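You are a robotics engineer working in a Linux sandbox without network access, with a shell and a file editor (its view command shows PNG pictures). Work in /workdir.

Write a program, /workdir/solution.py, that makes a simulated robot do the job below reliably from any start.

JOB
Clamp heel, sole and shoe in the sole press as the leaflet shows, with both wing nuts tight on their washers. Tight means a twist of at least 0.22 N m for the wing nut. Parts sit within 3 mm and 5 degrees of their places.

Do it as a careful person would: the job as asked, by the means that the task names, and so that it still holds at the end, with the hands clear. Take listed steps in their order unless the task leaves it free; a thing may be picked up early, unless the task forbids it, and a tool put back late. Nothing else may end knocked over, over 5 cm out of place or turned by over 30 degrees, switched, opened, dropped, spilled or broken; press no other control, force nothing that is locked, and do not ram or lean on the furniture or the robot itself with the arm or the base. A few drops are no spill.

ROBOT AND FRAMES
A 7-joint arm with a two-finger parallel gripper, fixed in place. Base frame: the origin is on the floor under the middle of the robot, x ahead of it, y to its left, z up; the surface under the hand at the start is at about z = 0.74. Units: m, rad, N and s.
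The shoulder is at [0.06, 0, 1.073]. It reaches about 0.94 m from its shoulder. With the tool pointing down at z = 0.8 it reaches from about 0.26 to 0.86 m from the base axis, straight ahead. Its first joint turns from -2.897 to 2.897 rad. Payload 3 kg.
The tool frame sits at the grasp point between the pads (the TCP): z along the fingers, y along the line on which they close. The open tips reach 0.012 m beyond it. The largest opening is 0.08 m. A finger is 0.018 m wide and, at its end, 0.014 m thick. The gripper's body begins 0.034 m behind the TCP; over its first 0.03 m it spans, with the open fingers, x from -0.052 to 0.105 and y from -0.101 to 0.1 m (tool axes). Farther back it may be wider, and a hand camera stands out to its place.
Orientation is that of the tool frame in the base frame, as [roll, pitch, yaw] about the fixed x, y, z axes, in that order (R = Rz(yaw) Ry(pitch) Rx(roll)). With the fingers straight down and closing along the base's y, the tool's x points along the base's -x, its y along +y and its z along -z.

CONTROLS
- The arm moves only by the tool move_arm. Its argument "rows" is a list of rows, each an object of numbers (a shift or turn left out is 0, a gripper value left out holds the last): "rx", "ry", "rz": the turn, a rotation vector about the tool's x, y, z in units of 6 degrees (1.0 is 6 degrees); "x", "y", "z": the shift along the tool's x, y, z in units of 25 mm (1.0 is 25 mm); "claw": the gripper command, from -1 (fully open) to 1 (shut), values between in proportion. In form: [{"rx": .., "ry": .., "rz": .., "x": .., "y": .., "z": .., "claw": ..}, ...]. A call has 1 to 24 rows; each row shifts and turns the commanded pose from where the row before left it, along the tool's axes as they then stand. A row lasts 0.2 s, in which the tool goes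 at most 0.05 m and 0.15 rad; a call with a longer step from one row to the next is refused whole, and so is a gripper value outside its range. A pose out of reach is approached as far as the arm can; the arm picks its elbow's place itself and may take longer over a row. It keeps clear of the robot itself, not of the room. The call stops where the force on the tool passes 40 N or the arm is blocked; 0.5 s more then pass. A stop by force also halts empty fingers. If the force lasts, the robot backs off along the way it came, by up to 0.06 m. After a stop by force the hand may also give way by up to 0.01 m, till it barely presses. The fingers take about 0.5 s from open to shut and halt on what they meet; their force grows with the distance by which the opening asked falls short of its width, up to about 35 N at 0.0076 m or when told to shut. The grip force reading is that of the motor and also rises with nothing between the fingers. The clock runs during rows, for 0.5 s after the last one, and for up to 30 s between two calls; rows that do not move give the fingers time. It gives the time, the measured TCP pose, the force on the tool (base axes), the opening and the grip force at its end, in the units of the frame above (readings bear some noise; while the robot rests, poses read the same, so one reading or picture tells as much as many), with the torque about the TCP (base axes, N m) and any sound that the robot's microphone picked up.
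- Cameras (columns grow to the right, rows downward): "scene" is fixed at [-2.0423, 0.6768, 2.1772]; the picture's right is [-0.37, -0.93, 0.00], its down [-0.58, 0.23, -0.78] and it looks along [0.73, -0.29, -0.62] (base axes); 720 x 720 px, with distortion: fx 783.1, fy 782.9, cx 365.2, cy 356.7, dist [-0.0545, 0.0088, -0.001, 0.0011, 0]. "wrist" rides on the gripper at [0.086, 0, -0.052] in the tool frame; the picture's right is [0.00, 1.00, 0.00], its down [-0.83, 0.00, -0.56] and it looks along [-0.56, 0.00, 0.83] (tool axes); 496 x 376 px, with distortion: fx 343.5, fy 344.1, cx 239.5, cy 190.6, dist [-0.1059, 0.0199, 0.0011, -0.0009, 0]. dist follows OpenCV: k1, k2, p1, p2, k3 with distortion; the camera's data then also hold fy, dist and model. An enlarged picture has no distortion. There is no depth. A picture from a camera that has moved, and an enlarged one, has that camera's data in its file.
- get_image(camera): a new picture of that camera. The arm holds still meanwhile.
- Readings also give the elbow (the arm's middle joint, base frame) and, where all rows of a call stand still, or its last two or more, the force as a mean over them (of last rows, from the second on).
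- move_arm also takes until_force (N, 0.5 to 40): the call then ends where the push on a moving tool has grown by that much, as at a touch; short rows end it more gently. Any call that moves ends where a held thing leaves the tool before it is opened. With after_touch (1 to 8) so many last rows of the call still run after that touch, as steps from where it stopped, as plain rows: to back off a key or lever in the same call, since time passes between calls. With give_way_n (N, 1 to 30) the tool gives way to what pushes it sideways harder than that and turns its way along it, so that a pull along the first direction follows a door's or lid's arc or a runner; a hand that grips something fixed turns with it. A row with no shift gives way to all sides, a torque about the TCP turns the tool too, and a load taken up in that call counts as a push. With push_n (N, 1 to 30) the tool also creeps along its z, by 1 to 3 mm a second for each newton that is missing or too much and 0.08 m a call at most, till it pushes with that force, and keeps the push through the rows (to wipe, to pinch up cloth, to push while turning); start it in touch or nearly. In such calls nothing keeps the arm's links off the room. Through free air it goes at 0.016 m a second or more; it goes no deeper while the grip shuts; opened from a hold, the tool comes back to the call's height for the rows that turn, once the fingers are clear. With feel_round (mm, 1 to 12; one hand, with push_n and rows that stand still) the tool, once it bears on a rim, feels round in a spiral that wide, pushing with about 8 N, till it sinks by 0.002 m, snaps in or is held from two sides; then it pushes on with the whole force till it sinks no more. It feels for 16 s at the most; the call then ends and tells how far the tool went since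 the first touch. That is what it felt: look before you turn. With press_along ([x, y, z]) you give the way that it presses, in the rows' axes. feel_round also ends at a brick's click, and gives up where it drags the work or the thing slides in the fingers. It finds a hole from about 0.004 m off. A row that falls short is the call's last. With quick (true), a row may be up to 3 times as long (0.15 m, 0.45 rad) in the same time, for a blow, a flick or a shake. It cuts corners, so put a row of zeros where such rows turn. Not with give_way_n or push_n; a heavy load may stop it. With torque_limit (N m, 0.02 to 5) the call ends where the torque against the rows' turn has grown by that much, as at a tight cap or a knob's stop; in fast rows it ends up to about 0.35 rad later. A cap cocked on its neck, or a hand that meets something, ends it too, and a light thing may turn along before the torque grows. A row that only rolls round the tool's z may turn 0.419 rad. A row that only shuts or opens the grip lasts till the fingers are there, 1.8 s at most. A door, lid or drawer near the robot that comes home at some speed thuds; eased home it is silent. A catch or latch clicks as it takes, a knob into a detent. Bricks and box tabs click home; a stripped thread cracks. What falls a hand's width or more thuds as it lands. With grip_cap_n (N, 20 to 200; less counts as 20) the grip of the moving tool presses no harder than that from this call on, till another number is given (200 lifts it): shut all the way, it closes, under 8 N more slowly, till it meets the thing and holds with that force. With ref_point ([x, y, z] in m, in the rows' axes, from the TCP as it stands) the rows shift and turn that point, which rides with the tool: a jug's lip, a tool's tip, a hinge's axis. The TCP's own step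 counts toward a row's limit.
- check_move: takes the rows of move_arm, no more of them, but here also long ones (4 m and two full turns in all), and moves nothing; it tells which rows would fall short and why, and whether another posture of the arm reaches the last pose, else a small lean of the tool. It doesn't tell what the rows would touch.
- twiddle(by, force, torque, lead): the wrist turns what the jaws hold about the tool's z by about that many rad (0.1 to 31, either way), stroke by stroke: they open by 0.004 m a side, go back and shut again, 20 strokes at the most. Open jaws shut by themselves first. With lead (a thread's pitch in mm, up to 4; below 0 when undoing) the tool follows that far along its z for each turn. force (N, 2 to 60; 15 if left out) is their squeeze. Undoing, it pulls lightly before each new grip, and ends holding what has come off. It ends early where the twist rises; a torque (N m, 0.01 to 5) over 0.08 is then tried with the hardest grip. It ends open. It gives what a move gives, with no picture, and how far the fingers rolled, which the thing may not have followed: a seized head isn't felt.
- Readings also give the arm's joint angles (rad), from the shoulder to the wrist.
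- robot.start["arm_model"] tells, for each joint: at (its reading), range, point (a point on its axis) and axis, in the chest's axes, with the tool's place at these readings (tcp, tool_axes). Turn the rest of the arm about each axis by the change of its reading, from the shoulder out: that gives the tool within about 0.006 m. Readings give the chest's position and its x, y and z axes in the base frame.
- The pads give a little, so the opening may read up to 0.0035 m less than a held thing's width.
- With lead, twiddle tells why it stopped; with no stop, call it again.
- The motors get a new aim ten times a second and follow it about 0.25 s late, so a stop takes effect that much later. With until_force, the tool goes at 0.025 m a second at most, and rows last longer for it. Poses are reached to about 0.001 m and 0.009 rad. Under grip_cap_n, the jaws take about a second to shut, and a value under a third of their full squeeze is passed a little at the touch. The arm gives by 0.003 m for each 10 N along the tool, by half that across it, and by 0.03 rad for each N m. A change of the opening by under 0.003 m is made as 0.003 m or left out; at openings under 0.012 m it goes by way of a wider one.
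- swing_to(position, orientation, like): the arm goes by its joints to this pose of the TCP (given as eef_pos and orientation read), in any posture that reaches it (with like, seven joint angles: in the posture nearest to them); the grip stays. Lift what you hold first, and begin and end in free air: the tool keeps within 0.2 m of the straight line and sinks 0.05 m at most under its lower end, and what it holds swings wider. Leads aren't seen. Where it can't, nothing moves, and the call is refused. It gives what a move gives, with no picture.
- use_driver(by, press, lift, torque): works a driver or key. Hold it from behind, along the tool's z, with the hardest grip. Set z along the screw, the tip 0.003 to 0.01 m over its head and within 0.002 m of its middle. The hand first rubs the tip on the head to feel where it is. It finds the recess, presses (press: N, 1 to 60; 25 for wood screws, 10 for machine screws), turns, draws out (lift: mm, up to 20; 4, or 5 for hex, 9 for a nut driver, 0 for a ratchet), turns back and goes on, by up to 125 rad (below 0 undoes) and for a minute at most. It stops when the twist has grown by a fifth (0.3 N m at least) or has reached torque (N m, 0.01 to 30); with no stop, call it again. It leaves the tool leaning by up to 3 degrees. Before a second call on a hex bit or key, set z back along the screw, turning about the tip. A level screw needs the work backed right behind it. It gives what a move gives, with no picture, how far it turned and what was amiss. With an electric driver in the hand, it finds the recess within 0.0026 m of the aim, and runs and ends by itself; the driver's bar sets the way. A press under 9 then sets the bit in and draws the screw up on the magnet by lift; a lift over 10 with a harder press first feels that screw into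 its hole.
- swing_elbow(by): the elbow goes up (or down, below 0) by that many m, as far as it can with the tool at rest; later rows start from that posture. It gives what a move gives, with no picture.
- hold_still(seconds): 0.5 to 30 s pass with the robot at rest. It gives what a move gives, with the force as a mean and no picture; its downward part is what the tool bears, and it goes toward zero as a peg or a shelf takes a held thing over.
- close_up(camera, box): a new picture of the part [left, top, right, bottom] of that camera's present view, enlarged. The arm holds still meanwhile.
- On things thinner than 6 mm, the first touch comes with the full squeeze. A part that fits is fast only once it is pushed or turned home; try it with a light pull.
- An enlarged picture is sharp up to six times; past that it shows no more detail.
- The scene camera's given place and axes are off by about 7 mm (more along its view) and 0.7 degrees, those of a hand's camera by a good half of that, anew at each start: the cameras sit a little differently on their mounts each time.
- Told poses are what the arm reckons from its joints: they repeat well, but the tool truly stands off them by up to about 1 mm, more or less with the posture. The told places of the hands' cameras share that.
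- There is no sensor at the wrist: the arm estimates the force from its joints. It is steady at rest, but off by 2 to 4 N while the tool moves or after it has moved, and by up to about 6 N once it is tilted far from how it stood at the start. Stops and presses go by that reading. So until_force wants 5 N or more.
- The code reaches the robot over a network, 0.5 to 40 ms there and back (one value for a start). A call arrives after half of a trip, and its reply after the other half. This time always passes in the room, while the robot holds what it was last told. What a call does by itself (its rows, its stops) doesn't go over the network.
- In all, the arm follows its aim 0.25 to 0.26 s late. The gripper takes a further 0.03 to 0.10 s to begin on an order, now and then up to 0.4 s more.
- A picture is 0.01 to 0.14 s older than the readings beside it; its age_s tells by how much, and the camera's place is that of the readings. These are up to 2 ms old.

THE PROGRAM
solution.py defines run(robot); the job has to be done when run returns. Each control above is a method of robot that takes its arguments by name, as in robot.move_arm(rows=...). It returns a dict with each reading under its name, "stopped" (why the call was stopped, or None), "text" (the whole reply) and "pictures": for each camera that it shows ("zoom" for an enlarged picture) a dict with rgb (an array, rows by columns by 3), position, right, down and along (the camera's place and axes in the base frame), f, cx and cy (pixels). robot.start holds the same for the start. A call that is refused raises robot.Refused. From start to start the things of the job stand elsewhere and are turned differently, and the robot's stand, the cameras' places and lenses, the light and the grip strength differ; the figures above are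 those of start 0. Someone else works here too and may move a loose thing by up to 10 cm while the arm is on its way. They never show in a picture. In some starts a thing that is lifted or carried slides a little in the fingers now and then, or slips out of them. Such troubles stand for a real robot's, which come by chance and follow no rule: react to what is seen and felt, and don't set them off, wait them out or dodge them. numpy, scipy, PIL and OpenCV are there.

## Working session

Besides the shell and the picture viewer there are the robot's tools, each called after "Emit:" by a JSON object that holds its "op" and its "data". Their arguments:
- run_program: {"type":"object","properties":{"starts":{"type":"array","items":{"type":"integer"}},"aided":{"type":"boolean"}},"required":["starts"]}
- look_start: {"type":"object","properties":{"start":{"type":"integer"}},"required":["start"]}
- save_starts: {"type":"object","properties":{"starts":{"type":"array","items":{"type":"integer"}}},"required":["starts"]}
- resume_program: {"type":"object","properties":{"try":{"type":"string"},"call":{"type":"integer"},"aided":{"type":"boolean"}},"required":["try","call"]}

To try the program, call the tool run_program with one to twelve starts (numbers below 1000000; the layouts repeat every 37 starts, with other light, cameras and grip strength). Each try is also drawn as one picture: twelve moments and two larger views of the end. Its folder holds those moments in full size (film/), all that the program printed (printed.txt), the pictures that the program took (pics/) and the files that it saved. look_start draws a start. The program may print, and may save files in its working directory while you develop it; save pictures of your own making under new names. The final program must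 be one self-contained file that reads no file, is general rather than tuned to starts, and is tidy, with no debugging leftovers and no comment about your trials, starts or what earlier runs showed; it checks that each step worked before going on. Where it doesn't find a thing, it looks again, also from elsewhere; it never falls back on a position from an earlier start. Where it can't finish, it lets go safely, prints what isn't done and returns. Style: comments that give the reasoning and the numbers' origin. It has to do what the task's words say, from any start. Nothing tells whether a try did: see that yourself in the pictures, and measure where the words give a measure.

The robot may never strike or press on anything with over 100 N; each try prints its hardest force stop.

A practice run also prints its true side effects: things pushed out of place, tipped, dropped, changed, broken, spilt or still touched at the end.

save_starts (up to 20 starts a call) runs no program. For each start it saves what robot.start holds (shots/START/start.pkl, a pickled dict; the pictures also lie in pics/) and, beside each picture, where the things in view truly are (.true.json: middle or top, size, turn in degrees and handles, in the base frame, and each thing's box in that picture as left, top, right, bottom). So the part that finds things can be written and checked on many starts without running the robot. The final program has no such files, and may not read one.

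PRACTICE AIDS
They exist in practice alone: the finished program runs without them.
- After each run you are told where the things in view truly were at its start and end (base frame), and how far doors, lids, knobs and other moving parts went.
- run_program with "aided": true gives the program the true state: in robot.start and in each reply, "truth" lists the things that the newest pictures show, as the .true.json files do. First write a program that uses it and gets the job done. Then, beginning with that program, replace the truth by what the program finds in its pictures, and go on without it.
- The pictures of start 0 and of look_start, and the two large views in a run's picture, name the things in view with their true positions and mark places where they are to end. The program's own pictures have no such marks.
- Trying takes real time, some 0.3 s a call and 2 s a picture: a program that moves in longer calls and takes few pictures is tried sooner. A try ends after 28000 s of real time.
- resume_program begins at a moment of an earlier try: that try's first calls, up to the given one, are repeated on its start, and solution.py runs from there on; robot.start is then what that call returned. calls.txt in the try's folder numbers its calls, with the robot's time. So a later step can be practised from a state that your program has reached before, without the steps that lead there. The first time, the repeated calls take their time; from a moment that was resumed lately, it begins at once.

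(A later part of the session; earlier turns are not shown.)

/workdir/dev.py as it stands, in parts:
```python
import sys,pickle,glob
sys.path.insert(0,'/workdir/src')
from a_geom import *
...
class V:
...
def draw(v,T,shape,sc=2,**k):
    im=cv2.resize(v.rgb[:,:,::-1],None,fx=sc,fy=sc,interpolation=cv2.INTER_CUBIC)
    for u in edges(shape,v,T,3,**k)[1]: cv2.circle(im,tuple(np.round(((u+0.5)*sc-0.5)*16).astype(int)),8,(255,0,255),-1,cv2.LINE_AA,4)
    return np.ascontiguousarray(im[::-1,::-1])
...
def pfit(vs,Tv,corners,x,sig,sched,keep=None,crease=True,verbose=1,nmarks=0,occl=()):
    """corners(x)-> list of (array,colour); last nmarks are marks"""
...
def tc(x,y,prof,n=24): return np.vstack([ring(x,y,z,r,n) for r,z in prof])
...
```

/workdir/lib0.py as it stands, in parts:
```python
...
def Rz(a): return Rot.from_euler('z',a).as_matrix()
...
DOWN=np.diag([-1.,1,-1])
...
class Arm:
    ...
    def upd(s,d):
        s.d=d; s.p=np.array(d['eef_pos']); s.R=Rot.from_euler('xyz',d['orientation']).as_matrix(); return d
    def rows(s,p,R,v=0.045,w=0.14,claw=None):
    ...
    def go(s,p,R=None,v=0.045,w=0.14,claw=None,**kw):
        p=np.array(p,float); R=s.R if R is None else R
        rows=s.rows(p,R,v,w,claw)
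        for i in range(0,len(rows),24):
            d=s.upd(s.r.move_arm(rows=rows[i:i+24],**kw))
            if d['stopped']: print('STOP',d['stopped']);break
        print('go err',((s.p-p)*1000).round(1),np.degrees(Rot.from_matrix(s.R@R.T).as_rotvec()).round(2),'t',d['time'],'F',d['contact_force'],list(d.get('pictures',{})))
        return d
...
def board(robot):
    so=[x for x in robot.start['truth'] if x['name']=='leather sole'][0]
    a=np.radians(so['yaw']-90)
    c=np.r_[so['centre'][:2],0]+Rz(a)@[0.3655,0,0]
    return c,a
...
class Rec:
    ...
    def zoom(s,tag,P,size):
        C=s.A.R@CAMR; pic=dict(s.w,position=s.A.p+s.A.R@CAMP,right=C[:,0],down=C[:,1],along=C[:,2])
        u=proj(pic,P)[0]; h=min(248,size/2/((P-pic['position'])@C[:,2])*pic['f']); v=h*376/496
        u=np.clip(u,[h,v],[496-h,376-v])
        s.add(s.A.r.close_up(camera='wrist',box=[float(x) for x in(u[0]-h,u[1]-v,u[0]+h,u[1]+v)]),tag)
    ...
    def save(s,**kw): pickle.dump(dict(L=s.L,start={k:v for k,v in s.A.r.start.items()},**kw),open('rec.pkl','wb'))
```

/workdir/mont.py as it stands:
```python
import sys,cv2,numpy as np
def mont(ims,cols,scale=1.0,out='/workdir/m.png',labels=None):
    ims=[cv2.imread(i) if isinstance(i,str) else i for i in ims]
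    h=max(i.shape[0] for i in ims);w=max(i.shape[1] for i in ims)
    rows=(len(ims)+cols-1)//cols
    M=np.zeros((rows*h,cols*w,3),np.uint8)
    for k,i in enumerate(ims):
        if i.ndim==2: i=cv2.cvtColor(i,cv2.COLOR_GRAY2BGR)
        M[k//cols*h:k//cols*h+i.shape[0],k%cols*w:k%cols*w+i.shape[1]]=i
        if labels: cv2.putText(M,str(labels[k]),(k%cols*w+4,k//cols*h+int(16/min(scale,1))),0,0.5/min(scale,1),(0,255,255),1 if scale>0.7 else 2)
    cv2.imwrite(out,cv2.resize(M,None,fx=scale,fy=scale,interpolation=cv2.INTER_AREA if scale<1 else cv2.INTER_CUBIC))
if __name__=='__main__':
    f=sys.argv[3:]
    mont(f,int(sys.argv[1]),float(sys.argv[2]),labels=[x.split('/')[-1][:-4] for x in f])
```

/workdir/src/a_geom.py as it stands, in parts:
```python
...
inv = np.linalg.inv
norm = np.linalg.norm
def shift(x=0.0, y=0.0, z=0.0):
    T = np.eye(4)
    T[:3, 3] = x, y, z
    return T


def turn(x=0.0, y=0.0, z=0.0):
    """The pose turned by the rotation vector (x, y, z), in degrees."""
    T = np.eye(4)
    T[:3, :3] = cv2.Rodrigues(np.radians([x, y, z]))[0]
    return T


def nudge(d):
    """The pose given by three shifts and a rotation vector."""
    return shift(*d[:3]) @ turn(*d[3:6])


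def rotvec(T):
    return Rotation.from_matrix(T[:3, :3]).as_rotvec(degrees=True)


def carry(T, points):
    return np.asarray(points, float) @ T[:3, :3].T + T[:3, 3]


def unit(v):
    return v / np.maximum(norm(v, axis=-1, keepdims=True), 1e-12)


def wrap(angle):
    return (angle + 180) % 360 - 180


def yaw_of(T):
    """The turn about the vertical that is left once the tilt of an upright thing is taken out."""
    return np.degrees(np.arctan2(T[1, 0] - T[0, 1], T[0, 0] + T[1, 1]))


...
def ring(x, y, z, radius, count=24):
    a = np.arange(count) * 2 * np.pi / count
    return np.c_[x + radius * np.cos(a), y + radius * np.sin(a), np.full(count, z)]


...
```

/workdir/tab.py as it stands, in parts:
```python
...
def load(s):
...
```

View /workdir/m.png

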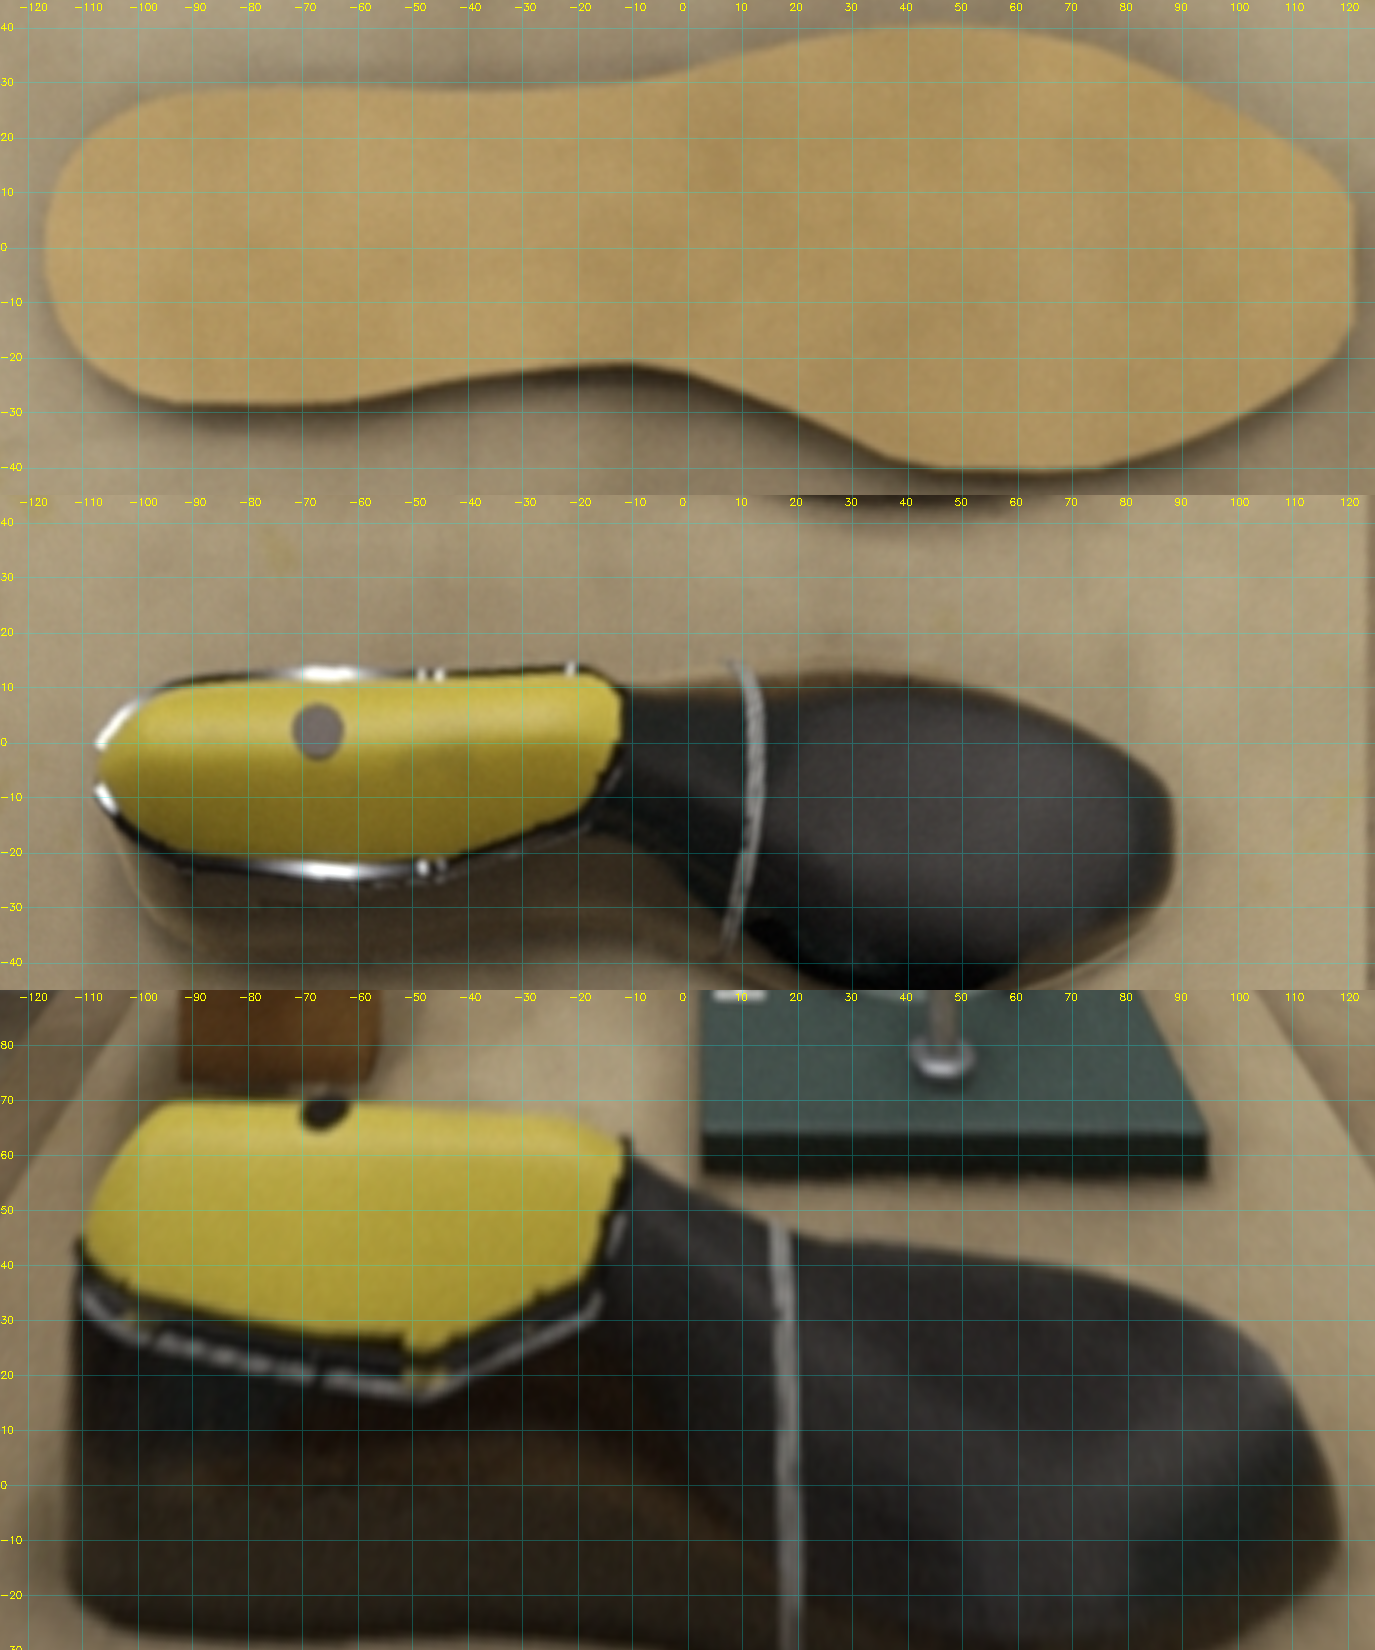

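```bash
cd /workdir; cat > solution.py <<'E'
import sys; sys.path.insert(0,"/workdir")
from lib0 import *
def run(robot):
    c,a=board(robot); B=lambda *p: c+Rz(a)@np.array(p,float)
    A=Arm(robot); yaw=a+np.pi/2; K=Rec(A)
    def rep(t):
        d=A.d; print(t,d['time'],((Rz(-a)@(A.p-c))*1000-[0,60,749]).round(1),d['orientation'],d['contact_force'],d['moment'],d['opening'],d['grasp_force'],d['stopped'] or '')
    def mv(t,rows,**k): A.upd(robot.move_arm(rows=rows,**k)); rep(t)
    try:
        R=Rz(yaw)@DOWN
        A.go(B(0.15,0.06,0.98),R); A.go(B(0.15,0.06,0.915),R); rep('at')
        K.zoom('s',B(0.15,0.06,0.885),0.06)
        for i in range(2):
            A.upd(robot.hold_still(seconds=0.5));rep('hold');K.zoom('s',B(0.15,0.06,0.885),0.06)
        print(A.d['text'])
        for i in range(3): mv('zero',[{}]);K.zoom('s',B(0.15,0.06,0.885),0.06)
        for dy in (0.3,0.3,0.3,0.3,0.3,-0.3,-0.3,-0.3,-0.3,-0.3,2,-2,10,-10):
            mv(f'y{dy}',[{'y':dy/25}]);K.zoom('s',B(0.15,0.06,0.885),0.06)
        for cl in (-1,0,0.5,1):
            mv('claw',[{'claw':cl}]); K.zoom('f',A.p,0.13 if cl<0 else 0.08)
        mv('touch stud',[{'z':0.04}]*20,until_force=5); print(A.d['text'])
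        mv('zero',[{}]*3)
        mv('up',[{'z':-0.04}]);mv('up',[{'z':-0.04}]);mv('up',[{'z':-0.04}]);mv('up',[{'z':-0.04}])
        A.go(B(0.15,0.06,0.95),R);A.go(B(-0.01,0.06,0.95),R);A.go(B(-0.01,0.06,0.783),R)
        mv('touch plate',[{'z':0.04}]*20,until_force=5)
        mv('up',[{'z':-0.04}]);mv('up',[{'z':-0.04}]);mv('up',[{'z':-0.04}]);mv('up',[{'z':-0.04}])
        A.go(B(-0.01,0.06,0.95),R)
    finally: K.save(c=c,a=a)
E
```

```text
(no output)
```

Emit:
{"op": "run_program", "data": {"starts": [28], "aided": true}}

```text
start 28: the program ran to its end; ended at 38 s after 64 calls; force stops 0; side effects: none; picture: runs/007_start28/film.png
truly, at the start (base frame, m): heel block middle [0.757, 0.235, 0.765], turned 45.0 degrees; leather sole middle [0.266, 0.628, 0.76], turned 45.0 degrees; small patent shoe middle [0.348, 0.546, 0.784], turned 45.0 degrees; press bar middle [0.447, 0.291, 0.789], turned -45.0 degrees; press washer middle [0.818, 0.175, 0.758], turned -45.0 degrees; press washer middle [0.776, 0.132, 0.758], turned -45.0 degrees; wing nut middle [0.665, 0.153, 0.76], turned -104.0 degrees; wing nut middle [0.728, 0.037, 0.76], turned -163.0 degrees; press board middle [0.525, 0.369, 0.772], turned -45.0 degrees; sole press middle [0.567, 0.412, 0.821], turned -45.0 degrees
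truly, at the end (base frame, m): heel block middle [0.757, 0.235, 0.765], turned 45.0 degrees; leather sole middle [0.266, 0.628, 0.76], turned 45.0 degrees; small patent shoe middle [0.348, 0.546, 0.784], turned 45.0 degrees; press bar middle [0.447, 0.291, 0.789], turned -45.0 degrees; press washer middle [0.818, 0.175, 0.758], turned -45.0 degrees; press washer middle [0.776, 0.132, 0.758], turned -45.0 degrees; wing nut middle [0.728, 0.037, 0.76], turned -162.0 degrees; sole press middle [0.567, 0.412, 0.821], turned -45.0 degrees; press board middle [0.525, 0.369, 0.772], turned -45.0 degrees; sole press leaflet middle [0.803, 0.57, 0.873], turned -32.0 degrees
 0.3] [-0.12, 0.03, 0.0] 0.0399 0.2 
claw 19.8 [149.1  -0.9 165.7] [3.136, -0.002, -2.358] [0.2, 0.6, 0.4] [-0.1, 0.04, 0.01] 0.0201 0.1 
claw 20.7 [149.1  -1.  165.7] [3.136, -0.002, -2.358] [0.1, 0.5, 0.4] [-0.09, 0.04, 0.01] 0.0 32.0 
touch stud 23.7 [149.   -1.  156.9] [3.136, -0.002, -2.358] [0.8, -0.6, 1.5] [0.01, 0.02, 0.09] 0.0 32.4 stopped in row 12: the force on the tool changed by as much as was asked; the commanded pose now lies on the row's line, as far along as the tool got
time: 23.7
eef_pos: [0.6715, 0.3059, 0.9059]
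orientation: [3.136, -0.002, -2.358]
contact_force: [0.8, -0.6, 1.5]
moment: [0.01, 0.02, 0.09]
opening: 0.0
grasp_force: 32.4
joint angles: [0.576, 0.599, -0.133, 1.651, 0.101, 0.902, -0.38]
elbow: [0.2721, 0.1249, 1.2881]
joints allow a turn about the tool's z of: [2.793, -3.84]
chest position: [0.0001, -0.0001, 1.073]
chest axes: [[1.0, 0.0, 0.0], [0.0, 1.0, 0.0], [0.0, 0.0, 1.0]]
stopped in row 12: the force on the tool changed by as much as was asked; the commanded pose now lies on the row's line, as far along as the tool got
zero 24.8 [149.1  -1.  156.9] [3.136, -0.002, -2.358] [1.0, -0.4, 1.2] [-0.01, 0.02, 0.1] 0.0 32.1 
up 25.5 [148.9  -0.7 158. ] [3.136, -0.002, -2.358] [1.1, -0.5, 1.3] [0.03, 0.05, 0.01] 0.0 32.8 
up 26.2 [149.   -0.7 159.3] [3.136, 0.0, -2.358] [0.8, -0.2, 0.8] [-0.01, 0.0, -0.02] 0.0 32.1 
up 26.9 [149.2  -0.7 160.2] [3.136, 0.0, -2.358] [1.1, -0.4, 0.3] [0.04, 0.06, -0.04] 0.0 32.9 
up 27.6 [149.3  -0.9 161.3] [3.136, -0.002, -2.358] [0.8, -0.6, 0.2] [0.07, 0.05, -0.02] 0.0 32.2 
go err [-0.5 -0.2 -0.2] [-0.02 -0.27 -0.1 ] t 28.3 F [0.6, -0.5, 0.0] []
go err [ 0.8 -0.1 -0.1] [-0.06 -0.06 -0.22] t 29.6 F [1.6, -1.0, 0.0] []
go err [-0.1  0.7  1. ] [ 0.06  0.06 -0.1 ] t 30.9 F [0.7, -0.6, 1.3] []
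touch plate 33.6 [-10.7  -0.2  26.4] [3.14, -0.002, -2.349] [0.3, -0.2, 1.0] [0.01, 0.16, 0.18] 0.0 32.6 stopped in row 11: the force on the tool changed by as much as was asked; the commanded pose now lies on the row's line, as far along as the tool got
up 34.3 [-10.6   0.   27.6] [3.14, -0.002, -2.349] [0.5, -0.2, 0.0] [0.06, 0.13, 0.09] 0.0 32.4 
up 35.0 [-10.7   0.   28.7] [3.14, -0.002, -2.349] [0.6, -0.6, -0.1] [0.11, 0.13, 0.06] 0.0 32.3 
up 35.7 [-10.8  -0.2  29.7] [3.14, -0.002, -2.349] [0.2, -0.9, -0.9] [0.09, 0.1, 0.03] 0.0 32.1 
up 36.4 [-10.7  -0.1  31.1] [3.14, 0.0, -2.349] [0.3, -1.0, -0.1] [0.13, 0.08, 0.01] 0.0 32.5 
go err [-0.  -0.5 -1.2] [ 0.15 -0.02 -0.1 ] t 37.7 F [-0.4, -1.7, -0.6] []
```

```bash
cd /workdir; grep -E "^(at|hold|zero|y)" runs/007_start28/printed.txt | cut -c1-110 | head -8; cat > g5.py <<'E'
from dev import *
D=pickle.load(open('runs/007_start28/rec.pkl','rb'))
mount,W=pickle.load(open('cal28.pkl','rb'))
W0=shift(*(D['c']*1000+[0,0,749]))@turn(z=np.degrees(D['a']))@shift(0,60,0)
vs=[V(l) for l in D['L']]
cor=lambda x:[(tc(0,0,[(4,-30),(4,-1.8),(3,0)]),'s')]
x=np.array([151,1,145.])
for v,l in zip(vs[:20],D['L']):
    Tv=lambda v,x:inv(v.told@mount)@W0@shift(*x)
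    x,M=pfit([v],Tv,cor,[x[0],x[1],145],[5,5,1e-3],[3,3,2,2,1,1,.5,.3,.3],lambda P,S:P[:,2]>-28,verbose=0)
    Tt=inv(W0)@v.told; Rt=turn(z=-np.degrees(D['a']))[:3,:3]@l['R']
    print('eef',carry(inv(W0),l['p']*1000),'fromcam',Tt[:3,3]-Rt@[86,0,-52],'stud',x,(Rt.T@Tt[:3,2])*1000)
mont([draw(vs[0],Tv(vs[0],x),M,1)[::-1,::-1]]+[v.rgb[:,:,::-1] for v in vs[20:] if v is not vs[22]],4,0.8)
E
python3 g5.py
```

```text
at 3.2 [148.5  -0.7 166. ] [3.136, 0.0, -2.358] [1.0, -1.5, 1.2] [0.11, 0.07, 0.06] 0.0801 0.1 
hold 4.2 [148.6  -0.8 165.9] [3.136, -0.002, -2.358] [0.6, -1.6, 0.7] [0.12, 0.03, 0.05] 0.0801 0.2 
hold 5.2 [148.7  -0.9 165.9] [3.136, -0.002, -2.358] [0.6, -1.6, 0.7] [0.12, 0.05, 0.06] 0.0801 0.2 
zero 6.0 [148.6  -0.8 165.9] [3.136, -0.002, -2.358] [0.6, -1.5, 0.7] [0.13, 0.03, 0.08] 0.0801 0.0 
zero 6.7 [148.7  -0.9 165.9] [3.136, -0.002, -2.358] [0.6, -1.7, 0.7] [0.12, 0.04, 0.07] 0.0801 0.1 
zero 7.4 [148.7  -0.9 165.9] [3.136, -0.002, -2.358] [0.7, -1.5, 0.6] [0.11, 0.04, 0.06] 0.0801 0.2 
y0.3 8.1 [148.7  -0.9 165.9] [3.136, -0.002, -2.358] [0.6, -1.7, 0.7] [0.13, 0.04, 0.07] 0.0801 0.0 
y0.3 8.8 [148.6  -0.8 165.9] [3.136, -0.002, -2.358] [0.6, -1.6, 0.7] [0.13, 0.03, 0.08] 0.0801 0.0 
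eef [148.5   -0.67 166.  ] fromcam [149.28  -0.45 165.5 ] stud [152.3    0.28 145.  ] [-561.99    1.28  827.14]
eef [148.64  -0.82 165.9 ] fromcam [149.35  -0.76 165.23] stud [152.02  -0.68 145.  ] [-563.47    0.99  826.14]
eef [148.71  -0.89 165.9 ] fromcam [149.35  -0.76 165.23] stud [151.98  -0.71 145.  ] [-563.45    0.98  826.15]
eef [148.64  -0.82 165.9 ] fromcam [149.35  -0.76 165.23] stud [152.03  -0.69 145.  ] [-563.45    0.98  826.15]
eef [148.71  -0.89 165.9 ] fromcam [149.35  -0.76 165.23] stud [151.99  -0.72 145.  ] [-563.45    0.98  826.15]
eef [148.71  -0.89 165.9 ] fromcam [149.35  -0.76 165.23] stud [151.97  -0.7  145.  ] [-563.47    0.95  826.14]
eef [148.71  -0.89 165.9 ] fromcam [149.35  -0.76 165.23] stud [151.99  -0.72 145.  ] [-563.45    0.98  826.15]
eef [148.64  -0.82 165.9 ] fromcam [149.35  -0.76 165.23] stud [152.03  -0.69 145.  ] [-563.45    0.98  826.15]
eef [148.71  -0.89 165.9 ] fromcam [149.35  -0.76 165.23] stud [151.99  -0.71 145.  ] [-563.45    0.98  826.15]
eef [147.93  -1.52 165.9 ] fromcam [148.36  -0.8  165.6 ] stud [151.94  -0.17 145.  ] [-561.79    0.6   827.28]
eef [147.93  -1.52 165.9 ] fromcam [148.43  -0.83 165.43] stud [152.    -0.15 145.  ] [-563.25    0.8   826.29]
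eef [147.93  -1.52 165.9 ] fromcam [148.36  -0.9  165.43] stud [151.92  -0.16 145.  ] [-563.23    0.83  826.3 ]
eef [148.64  -0.96 165.7 ] fromcam [149.28  -0.69 165.33] stud [151.91  -0.55 145.  ] [-563.2     0.98  826.32]
eef [148.64  -0.96 165.7 ] fromcam [149.28  -0.69 165.33] stud [151.94  -0.48 145.  ] [-563.35    0.8   826.22]
eef [148.64  -0.96 165.7 ] fromcam [149.28  -0.69 165.33] stud [151.93  -0.55 145.  ] [-563.37    0.84  826.2 ]
eef [148.64  -0.96 165.7 ] fromcam [149.28  -0.69 165.33] stud [151.94  -0.5  145.  ] [-563.35    0.8   826.22]
eef [147.44  -0.18 165.9 ] fromcam [147.72  -0.41 165.33] stud [151.84  -0.69 145.  ] [-563.06    0.79  826.42]
eef [149.27  -1.17 165.7 ] fromcam [149.49  -0.9  165.43] stud [151.62  -0.48 145.  ] [-563.22    1.29  826.3 ]
eef [139.8   -0.74 165.6 ] fromcam [140.26  -0.37 165.7 ] stud [152.07  -0.25 145.  ] [-561.83    1.53  827.25]
eef [149.06  -0.96 165.7 ] fromcam [149.53  -0.83 165.33] stud [151.86  -0.51 145.  ] [-562.69    0.92  826.67]
```

View /workdir/m.png

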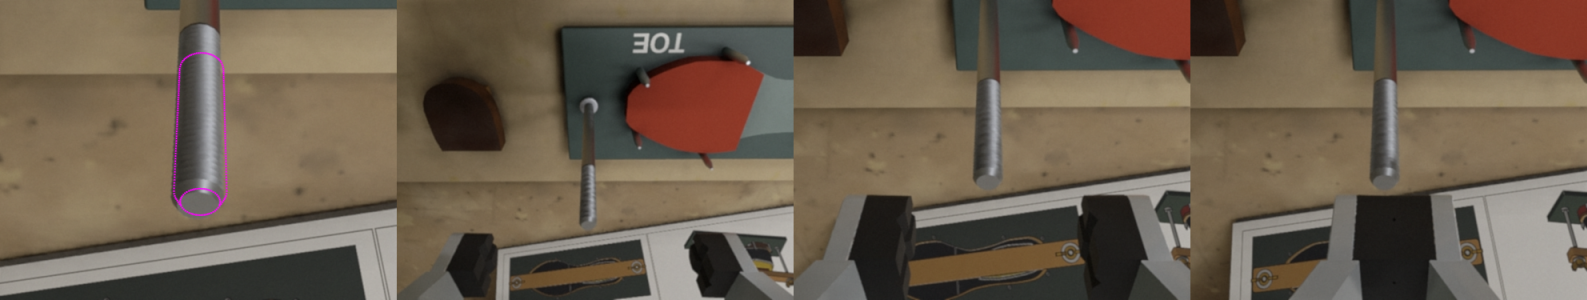

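```bash
cd /workdir; cat > g6.py <<'E'
from dev import *
D=pickle.load(open('runs/006_start28/rec.pkl','rb'))
mount,W=pickle.load(open('cal28.pkl','rb'))
A=[V(l) for l in D['L']]
ims=[]
def go(idx,T0,cor,g,gs,sched,psig=(3,3,2,.01,.01,3),show=None,**k):
    vs=[A[i] for i in idx];n=len(vs)
    for i,v in enumerate(vs): v.k=i
    Tv=lambda v,x:shift(*x[6+2*v.k:8+2*v.k])@inv(v.told@mount)@W@T0@nudge(x[:6])
    o=6+2*n
    x,M=pfit(vs,Tv,lambda x:cor(x[o:]),np.r_[np.zeros(o),g],np.r_[psig,np.ones(2*n)*.5,np.ones(len(g))*1e-3],[4,4,3,3,2,2],verbose=0,**k)
    x,M=pfit(vs,Tv,lambda x:cor(x[o:]),x,np.r_[psig,np.ones(2*n)*.5,np.ones(len(g))*gs],sched,**k)
    print(x[:o],'\n',x[o:]); ims.extend(draw(v,Tv(v,x),M,1,crease=k.get('crease',True)) for v in vs if show is None or v.k in show)
    return x,Tv
def nut(g):
    w=g[4:].reshape(-1,2)
    return [(tc(0,0,[(g[0],0),(g[0],g[1])]),'n')]+[(np.array([(s*x,y,z) for x,z in w for y in(-g[3],g[3])]),'n') for s in(-1,1)]+[(ring(0,0,g[1],g[2]),'m')]
go([46,49,52],shift(253,-114)@turn(z=-59),nut,[8.3,11,4.1,2, 6,3, 15,7, 21,17, 19,23, 15,23, 6,12],2,[2]*4+[1]*5+[.5]*5,nmarks=1,show=[1,2])
go([45,48,51],shift(345,-50,8),lambda g:[(tc(0,0,[(g[0],0),(g[0],g[1])],32),'n'),(ring(0,0,g[1],g[2]),'m')],[13,2.5,4.5],1,[2]*2+[1]*3+[.5]*3,nmarks=1,show=[])
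hx=np.array([-117.5,-114,-108,-100,-92,-75,-64,-55])
def heel(g):
    o=np.r_[[(-119,0)],np.c_[hx,g[:8]],np.c_[hx,g[8:16]]]+[87,0]
    return [(np.array([(x,y,z) for x,y in o for z in(0,16)]),'h')]
go([44,47,50],shift(260,10,8)@turn(z=90),heel,[8,16,22,26.5,28.5,29.3,29.3,29, -8,-16,-22,-26.5,-28.2,-28.5,-27.8,-26],1,[2]*2+[1]*3+[.5]*3,show=[2])
def bx(x0,x1,y0,y1,z0,z1): return np.array([(x,y,z) for x in(x0,x1) for y in(y0,y1) for z in(z0,z1)],float)
def bar(g):
    return [(bx(-g[0],g[0],-g[1],g[1],0,g[2]),'w'),(bx(g[3],g[4],-g[5],g[5],-g[6],0),'r'),(bx(g[7],g[8],-g[9],g[9],-49,0),None)]+[(bx(s*g[10]-g[11],s*g[10]+g[11],-g[12],g[12],-56,0),'w') for s in(-1,1)]+[(ring(s*g[13],0,g[2],g[14]),'m') for s in(-1,1)]
go([38,39,40,41,42,43],shift(0,-170,56),bar,[168,16,18,-90,-42,12,5,50,76,12,120,8,25,150,5],2,[3]*4+[2]*3+[1]*3+[.7]*3,nmarks=2,show=[0,1,2,3,4,5])
mont(ims,3,1)
sx=np.array([-117.5,-114,-108,-100,-92,-75,-64,-52,-38,-24,-12,0,12,24,34,45,60,73,86,99,110,116,119])
def sole(g):
    n=len(sx);o=np.r_[[(-119,0)],np.c_[sx,g[n:]],np.c_[sx,g[:n]][::-1]]
    return [(bx(-1,1,-1,1,0,1),None),(np.c_[o,np.full(len(o),6)],'m')]
go([34,35,36],shift(-365.5,-60,8)@turn(z=90),sole,[8,16,22,26.5,28.5,29.3,29.3,29,29,29.3,30.5,33,36,38.5,40,40.5,39.5,37,31,24,17,11,6.5]+[-v for v in(8,16,22,26.5,28.2,28.5,27.8,25.5,23.3,22,21.3,23.5,27.5,33,38,40,40.3,40,36,30.5,24,18.5,13)],1,[2]*3+[1]*3,nmarks=1)
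E
python3 g6.py
```

```text
med res 0.053 [0.06, 0.05, 0.05]
[ 0.66 -0.82 -1.68 -0.    0.   -0.45  0.62  0.28  0.33 -1.17 -0.63 -0.24] 
 [ 8.55 11.03  4.29  1.72  6.3   2.23 16.03  6.08 21.   14.16 19.82 22.02 13.21 22.79  6.55 11.64]
med res 0.031 [0.03, 0.02, 0.04]
[ 0.98 -1.57  0.21  0.    0.    0.1   0.53  0.17 -0.13 -0.47 -0.42 -0.06] 
 [13.14  0.05  4.54]
med res 0.072 [0.07, 0.07, 0.07]
[-3.56 -1.78  1.52  0.   -0.01 -0.05  1.68  0.75  1.11 -3.07 -1.43 -1.48] 
 [  8.97  16.89  22.39  26.53  28.24  29.14  29.03  28.69  -9.15 -17.15 -22.6  -26.8  -27.81 -28.02 -27.32 -25.48]
med res 0.107 [0.11, 0.1, 0.07, 0.06, 0.14, 0.13]
[-0.8  -0.19 -2.24  0.01 -0.    0.03  0.96  0.38 -0.44  0.38  0.35 -0.8   0.37  0.12  0.39 -0.14 -1.68 -0.16] 
 [168.02  16.05  17.85 -90.   -39.34  13.71   7.88  50.    76.    12.   124.74   7.63  24.95 150.04   4.98]
med res 0.08 [0.08, 0.09, 0.07]
[ 0.45 -0.21  0.57  0.   -0.    0.17  0.09  1.32  0.35 -0.63  1.45 -2.31] 
 [  8.26  16.4   22.39  26.6   28.49  29.45  29.34  28.77  28.4   29.06  30.11  32.68  36.17  38.48  39.95  40.62  39.02  36.11  30.77  24.02  17.15  11.95
   6.85  -8.39 -16.71 -22.63 -26.74 -27.99 -28.11 -27.72 -25.27 -22.79 -21.42 -20.77 -23.1  -27.62 -32.73 -37.78 -40.15 -40.51 -39.85 -36.13 -30.59 -24.09
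 -18.79 -13.18]
```

View /workdir/m.png

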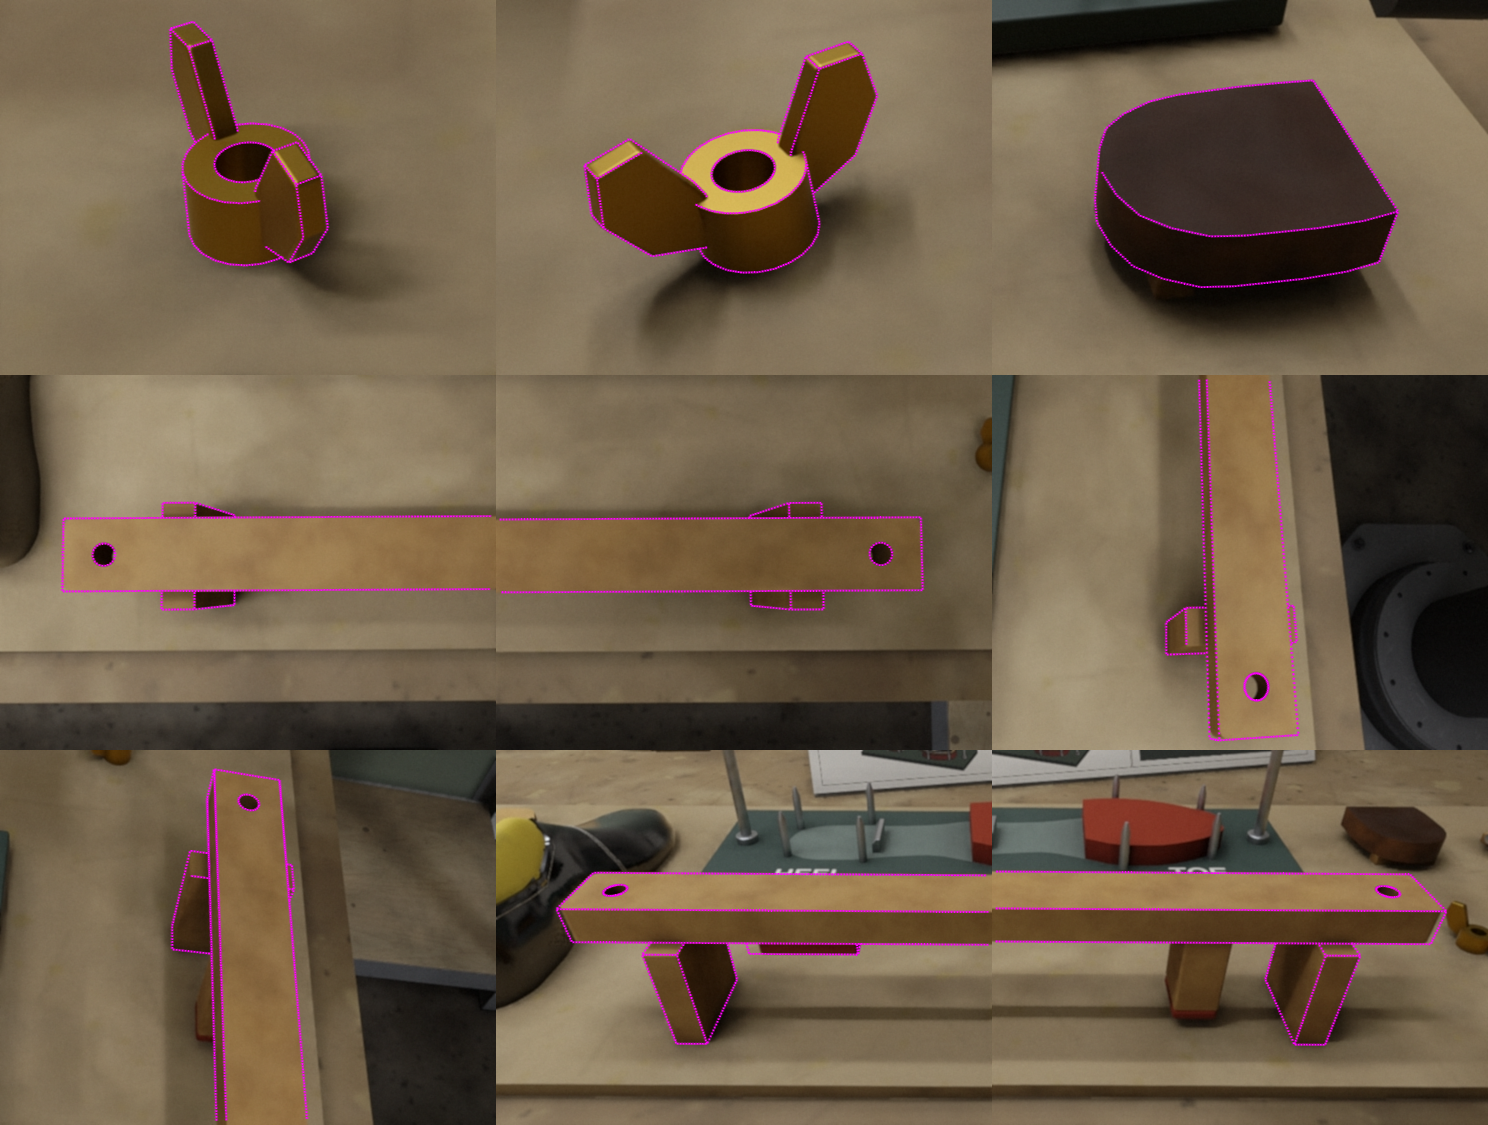

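```bash
cd /workdir; python3 -c "
from mont import *
mont([f'shots/{s}/pics/000_wrist.png' for s in range(40)],8,0.38,labels=list(range(40)))
from tab import *
for s in range(37):
    t,c,yaw,R=load(s)
    for x in t:
        if 'leaflet' in x['name']: print(s,(R@(np.array(x['centre'][:2])-c)).round(3),x['yaw']-yaw)
        elif x['name'].split()[-1] not in 'block sole shoe bar washer nut board press': print(x)
"
```

```text
21 [0.016 0.321] 1.0
27 [-0.021  0.322] -6.0
36 [-0.035  0.307] 3.0
```

View /workdir/m.png

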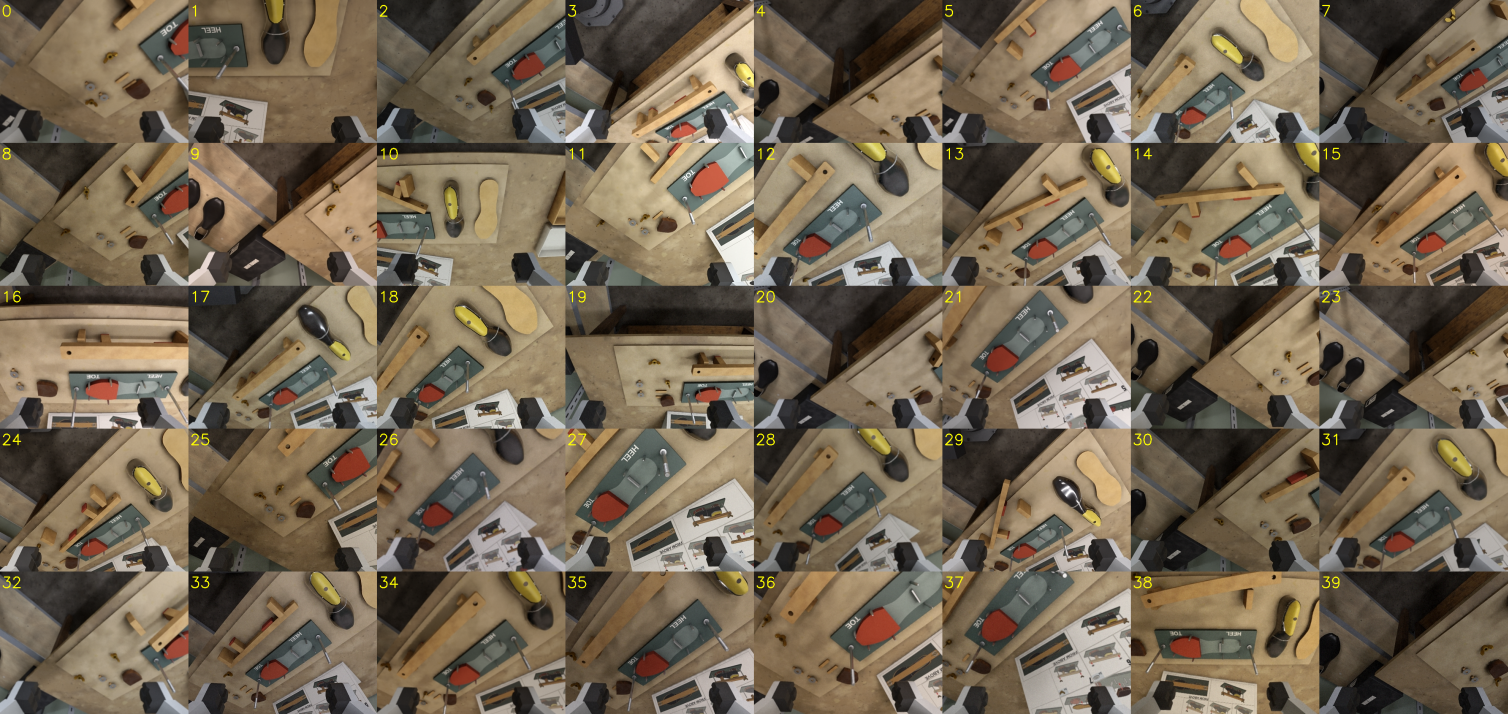

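```bash
cd /workdir; cat > src/d_arm.py <<'E'
from a_geom import *
# ---------------------------------------------------------------- the arm

DOWN = np.diag([-1.0, 1, -1, 1])
# The hand camera's nominal place and axes in the tool frame, from the robot's description.
CAMERA = shift(86, 0, -52) @ turn(y=-34.2) @ turn(z=90)


def tool_at(x, y, z, heading):
    """Fingers straight down; heading is the way in which the camera then looks."""
    return shift(x, y, z) @ turn(z=heading) @ DOWN


def heading_of(T):
    return yaw_of(T @ DOWN)


def lean_of(T):
    return rotvec(T @ DOWN @ turn(z=-heading_of(T)))


class Arm:
    """Moves the tool to poses given in a work frame (at first the base, later the press)."""

    def __init__(self, robot):
        self.robot = robot
        self.frame = np.eye(4)
        model = robot.start["arm_model"]
        chest = np.eye(4)
        chest[:3, :3] = np.transpose(robot.start["chest axes"])
        chest[:3, 3] = np.multiply(robot.start["chest position"], 1000)
        self.rest = np.array(model["at"])
        self.range = np.array(model["range"])
        self.pivots = carry(chest, np.multiply(model["point"], 1000))
        self.axes = unit(np.array(model["axis"]) @ chest[:3, :3].T)
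        self.take(robot.start)
        self.rest_tool = self.told.copy()
        self.aim = self.told.copy()

    def take(self, reply):
        self.reply = reply
        self.told = shift(*np.multiply(reply["eef_pos"], 1000))
        self.told[:3, :3] = Rotation.from_euler("xyz", reply["orientation"]).as_matrix()
        self.force = self.frame[:3, :3].T @ reply["contact_force"]
        self.opening = reply["opening"] * 1000

    @property
    def pose(self):
        """Where the tool is by its readings."""
        return inv(self.frame) @ self.told

    @property
    def target(self):
        """Where the tool was last sent; rows count from there."""
        return inv(self.frame) @ self.aim

    def bearing(self, place):
        """The direction from the shoulder to a place."""
        d = np.asarray(place)[:2] - carry(inv(self.frame), self.pivots[0])[:2]
        return np.degrees(np.arctan2(d[1], d[0]))

    def twist(self, T):
        """The heading as counted from the bearing. The last joint allows -119 to 209 degrees."""
        return wrap(heading_of(T) - self.bearing(T[:3, 3]) - 45) + 45

    def chain(self, angles):
        """The tool's pose, and each joint's pivot and axis, in the base frame."""
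        T, pivots, axes = np.eye(4), [], []
        for pivot, axis, angle in zip(self.pivots, self.axes, angles - self.rest):
            pivots.append(carry(T, pivot))
            axes.append(T[:3, :3] @ axis)
            joint = turn(*np.degrees(axis * angle))
            joint[:3, 3] = pivot - joint[:3, :3] @ pivot
            T = T @ joint
        return T @ self.rest_tool, np.array(pivots), np.array(axes)

    def posture(self, T):
        """Joint angles for a pose, with the elbow up and no joint near its end, or None."""
        goal = self.frame @ T
        wrist = carry(goal, [0, 0, -207]) - self.pivots[0]
        swing = np.arctan2(wrist[1], wrist[0])
        angles = np.array([swing, 0.3, 0, 1.9, 0, 0.9, -np.radians(self.twist(T))])
        low, high = self.range[:, 0] + 0.1, self.range[:, 1] - 0.1
        low[2], high[2] = -0.5, 0.5
        low[3] = 0.7  # the arm is fully stretched at 0.47 rad, and clumsy near that
        for _ in range(30):
            now, pivots, axes = self.chain(angles)
            error = np.r_[(goal - now)[:3, 3] / 300, np.radians(rotvec(goal @ inv(now)))]
            if norm(error) < 0.002:
                return angles
            J = np.c_[np.cross(axes, now[:3, 3] - pivots) / 300, axes].T
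            free = np.array([1, 1, 0.3, 1, 1, 1, 1])
            for _ in range(2):
                step = (J * free).T @ np.linalg.solve(J * free @ J.T + 1e-3 * np.eye(6), error)
                free = free * ~((angles <= low) & (step < 0) | (angles >= high) & (step > 0))
            angles = np.clip(angles + step * min(1, 0.5 / max(norm(step), 1e-9)), low, high)
        return None

    def reaches(self, *poses):
        return all(self.posture(T) is not None for T in poses)

    def between(self, A, B, pace, spin=8.0):
        """Poses from A to B, a row apart, turning the way round that the wrist allows."""
        sweep = self.twist(B) - self.twist(A) + wrap(self.bearing(B[:3, 3]) - self.bearing(A[:3, 3]))
        heading, lean, way = heading_of(A), lean_of(A), (B - A)[:3, 3]
        tip = lean_of(B) - lean
        count = max(1, int(np.ceil(norm(way) / pace)), int(np.ceil((abs(sweep) + norm(tip)) / spin)))
        return [shift(*(A[:3, 3] + t * way)) @ turn(*(lean + t * tip)) @ turn(z=heading + t * sweep) @ DOWN
                for t in np.arange(1, count + 1) / count]

    def follow(self, path, **options):
        """Runs a list of poses as rows. False if the robot stopped before the end."""
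        for first in range(0, len(path), 24):
            rows, before = [], self.target
            for T in path[first:first + 24]:
                step = inv(before) @ T
                values = np.r_[step[:3, 3] / 25, rotvec(step) / 6].round(6).tolist()
                rows.append(dict(zip(("x", "y", "z", "rx", "ry", "rz"), values)))
                before = T
            self.take(self.robot.move_arm(rows=rows, **options))
            if self.reply["stopped"]:
                self.aim = self.told.copy()
                return False
            self.aim = self.frame @ before
        return True

    def move(self, *poses, pace=45.0, settle=0, **options):
        """Goes through the poses on straight lines, pace mm to a row."""
        path = [self.target]
        for T in poses:
            path += self.between(path[-1], T, pace)
        done = self.follow(path[1:] + path[-1:] * settle, **options)
        # Rows are relative, so the idea of the aim is drawn toward the readings to keep it from drifting.
        error = inv(self.aim) @ self.told
        near = norm(error[:3, 3]) < 4
        self.aim = self.aim @ nudge(np.r_[error[:3, 3], rotvec(error)] * (0.25 if near else 1))
        return done and near

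    def jaws(self, width, **options):
        self.take(self.robot.move_arm(rows=[{"claw": float(np.clip(1 - width / 40, -1, 1))}], **options))
E
cat > solution.py <<'E'
import sys; sys.path.insert(0,"/workdir/src")
from d_arm import *
import pickle
def run(robot):
    A=Arm(robot); L=[]; w=robot.start['pictures']['wrist']; things=[]
    def shot(tag,P=None,size=None):
        b=[0,0,496,376]
        if P is not None:
            q=carry(inv(A.pose@CAMERA),P);x=q[:2]/q[2];r2=x@x;u=x*(1+w['dist'][0]*r2+w['dist'][1]*r2*r2)*w['f']+[w['cx'],w['cy']]
            h=min(248,size/2/q[2]*w['f']);v=h*376/496;u=np.clip(u,[h,v],[496-h,376-v]);b=[float(x) for x in(u[0]-h,u[1]-v,u[0]+h,u[1]+v)]
        d=robot.close_up(camera='wrist',box=b)
        L.append(dict(tag=tag,pic=d['pictures']['zoom'],told=A.told,aim=A.aim,truth=d['truth'],q=A.reply['joint angles'],box=b))
        for t in d['truth']:
            if not any(t['name']==o['name'] and norm(np.subtract(t['centre'],o['centre']))<0.01 for o in things): things.append(t)
    def look(P,dist,heading,slant,side=0):
        for s in (slant,slant+10,slant+20,slant-10,slant-20,slant+30,slant-30):
            T=shift(*P)@turn(z=heading)@turn(x=side)@turn(y=-s)@DOWN@turn(z=90)@shift(z=-dist)@inv(CAMERA)
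            q=A.posture(T)
            if q is not None and T[2,3]>(180 if A.frame[2,3] else 950):
                ok=A.move(T,settle=2)
                if not ok or s!=slant: print(ok,P,heading,slant,s,q.round(2),A.reply['joint angles'],A.reply['stopped'])
                return
        print('no view',P,heading,slant)
    so=[x for x in robot.start['truth'] if x['name']=='leather sole'][0]
    a=so['yaw']-90; W=shift(*np.multiply(so['centre'][:2],1000),749)@turn(z=a)@shift(365.5,60)
    try:
        b=A.bearing(A.pose[:3,3]);A.move(shift(z=60)@A.target)
        for k in (b,A.bearing(W[:3,3])+np.random.uniform(-15,15)):
            look(carry(shift(60)@turn(z=k),[580,0,750]),560,k,12);shot('search')
        A.frame=W;b=A.bearing([0,0])
        for P,d,h,s,sd in (((0,0,12),330,b-70,20,0),((-110,0,12),300,b,5,0),((110,0,12),300,b,-30,0),((0,0,12),330,b+70,20,0),((0,0,12),330,b+170,-25,0)):
            look(P,d,h,s,sd);shot('cal',P,400 if P[0]==0 else 260)
        for x in (-290,0,310):
            look((x,-50,0),460,90,8);shot('top')
        def pos(n): return [carry(inv(W),np.multiply(t['centre'],1000)) for t in things if t['name']==n]
        for n,sz,d in (('wing nut',90,290),('press washer',70,290),('heel block',150,300),('press bar',430,400),('small patent shoe',330,350)):
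            for P in pos(n)[:1 if 'washer' in n else 2]:
                b=A.bearing(P)
                for h,s,sd in (((b-35,25,0),(b+35,25,0)) if sz<200 else ((90,-12,0),(90,20,0)) if 'bar' in n else ((0,0,0),(0,25,0),(170,20,0))):
                    look(P,d,h,s,sd);shot(n.split()[-1],P,sz)
    finally: pickle.dump(dict(L=L,start=dict(robot.start),W=W,things=things),open('rec.pkl','wb'))
E
```

```text
(no output)
```

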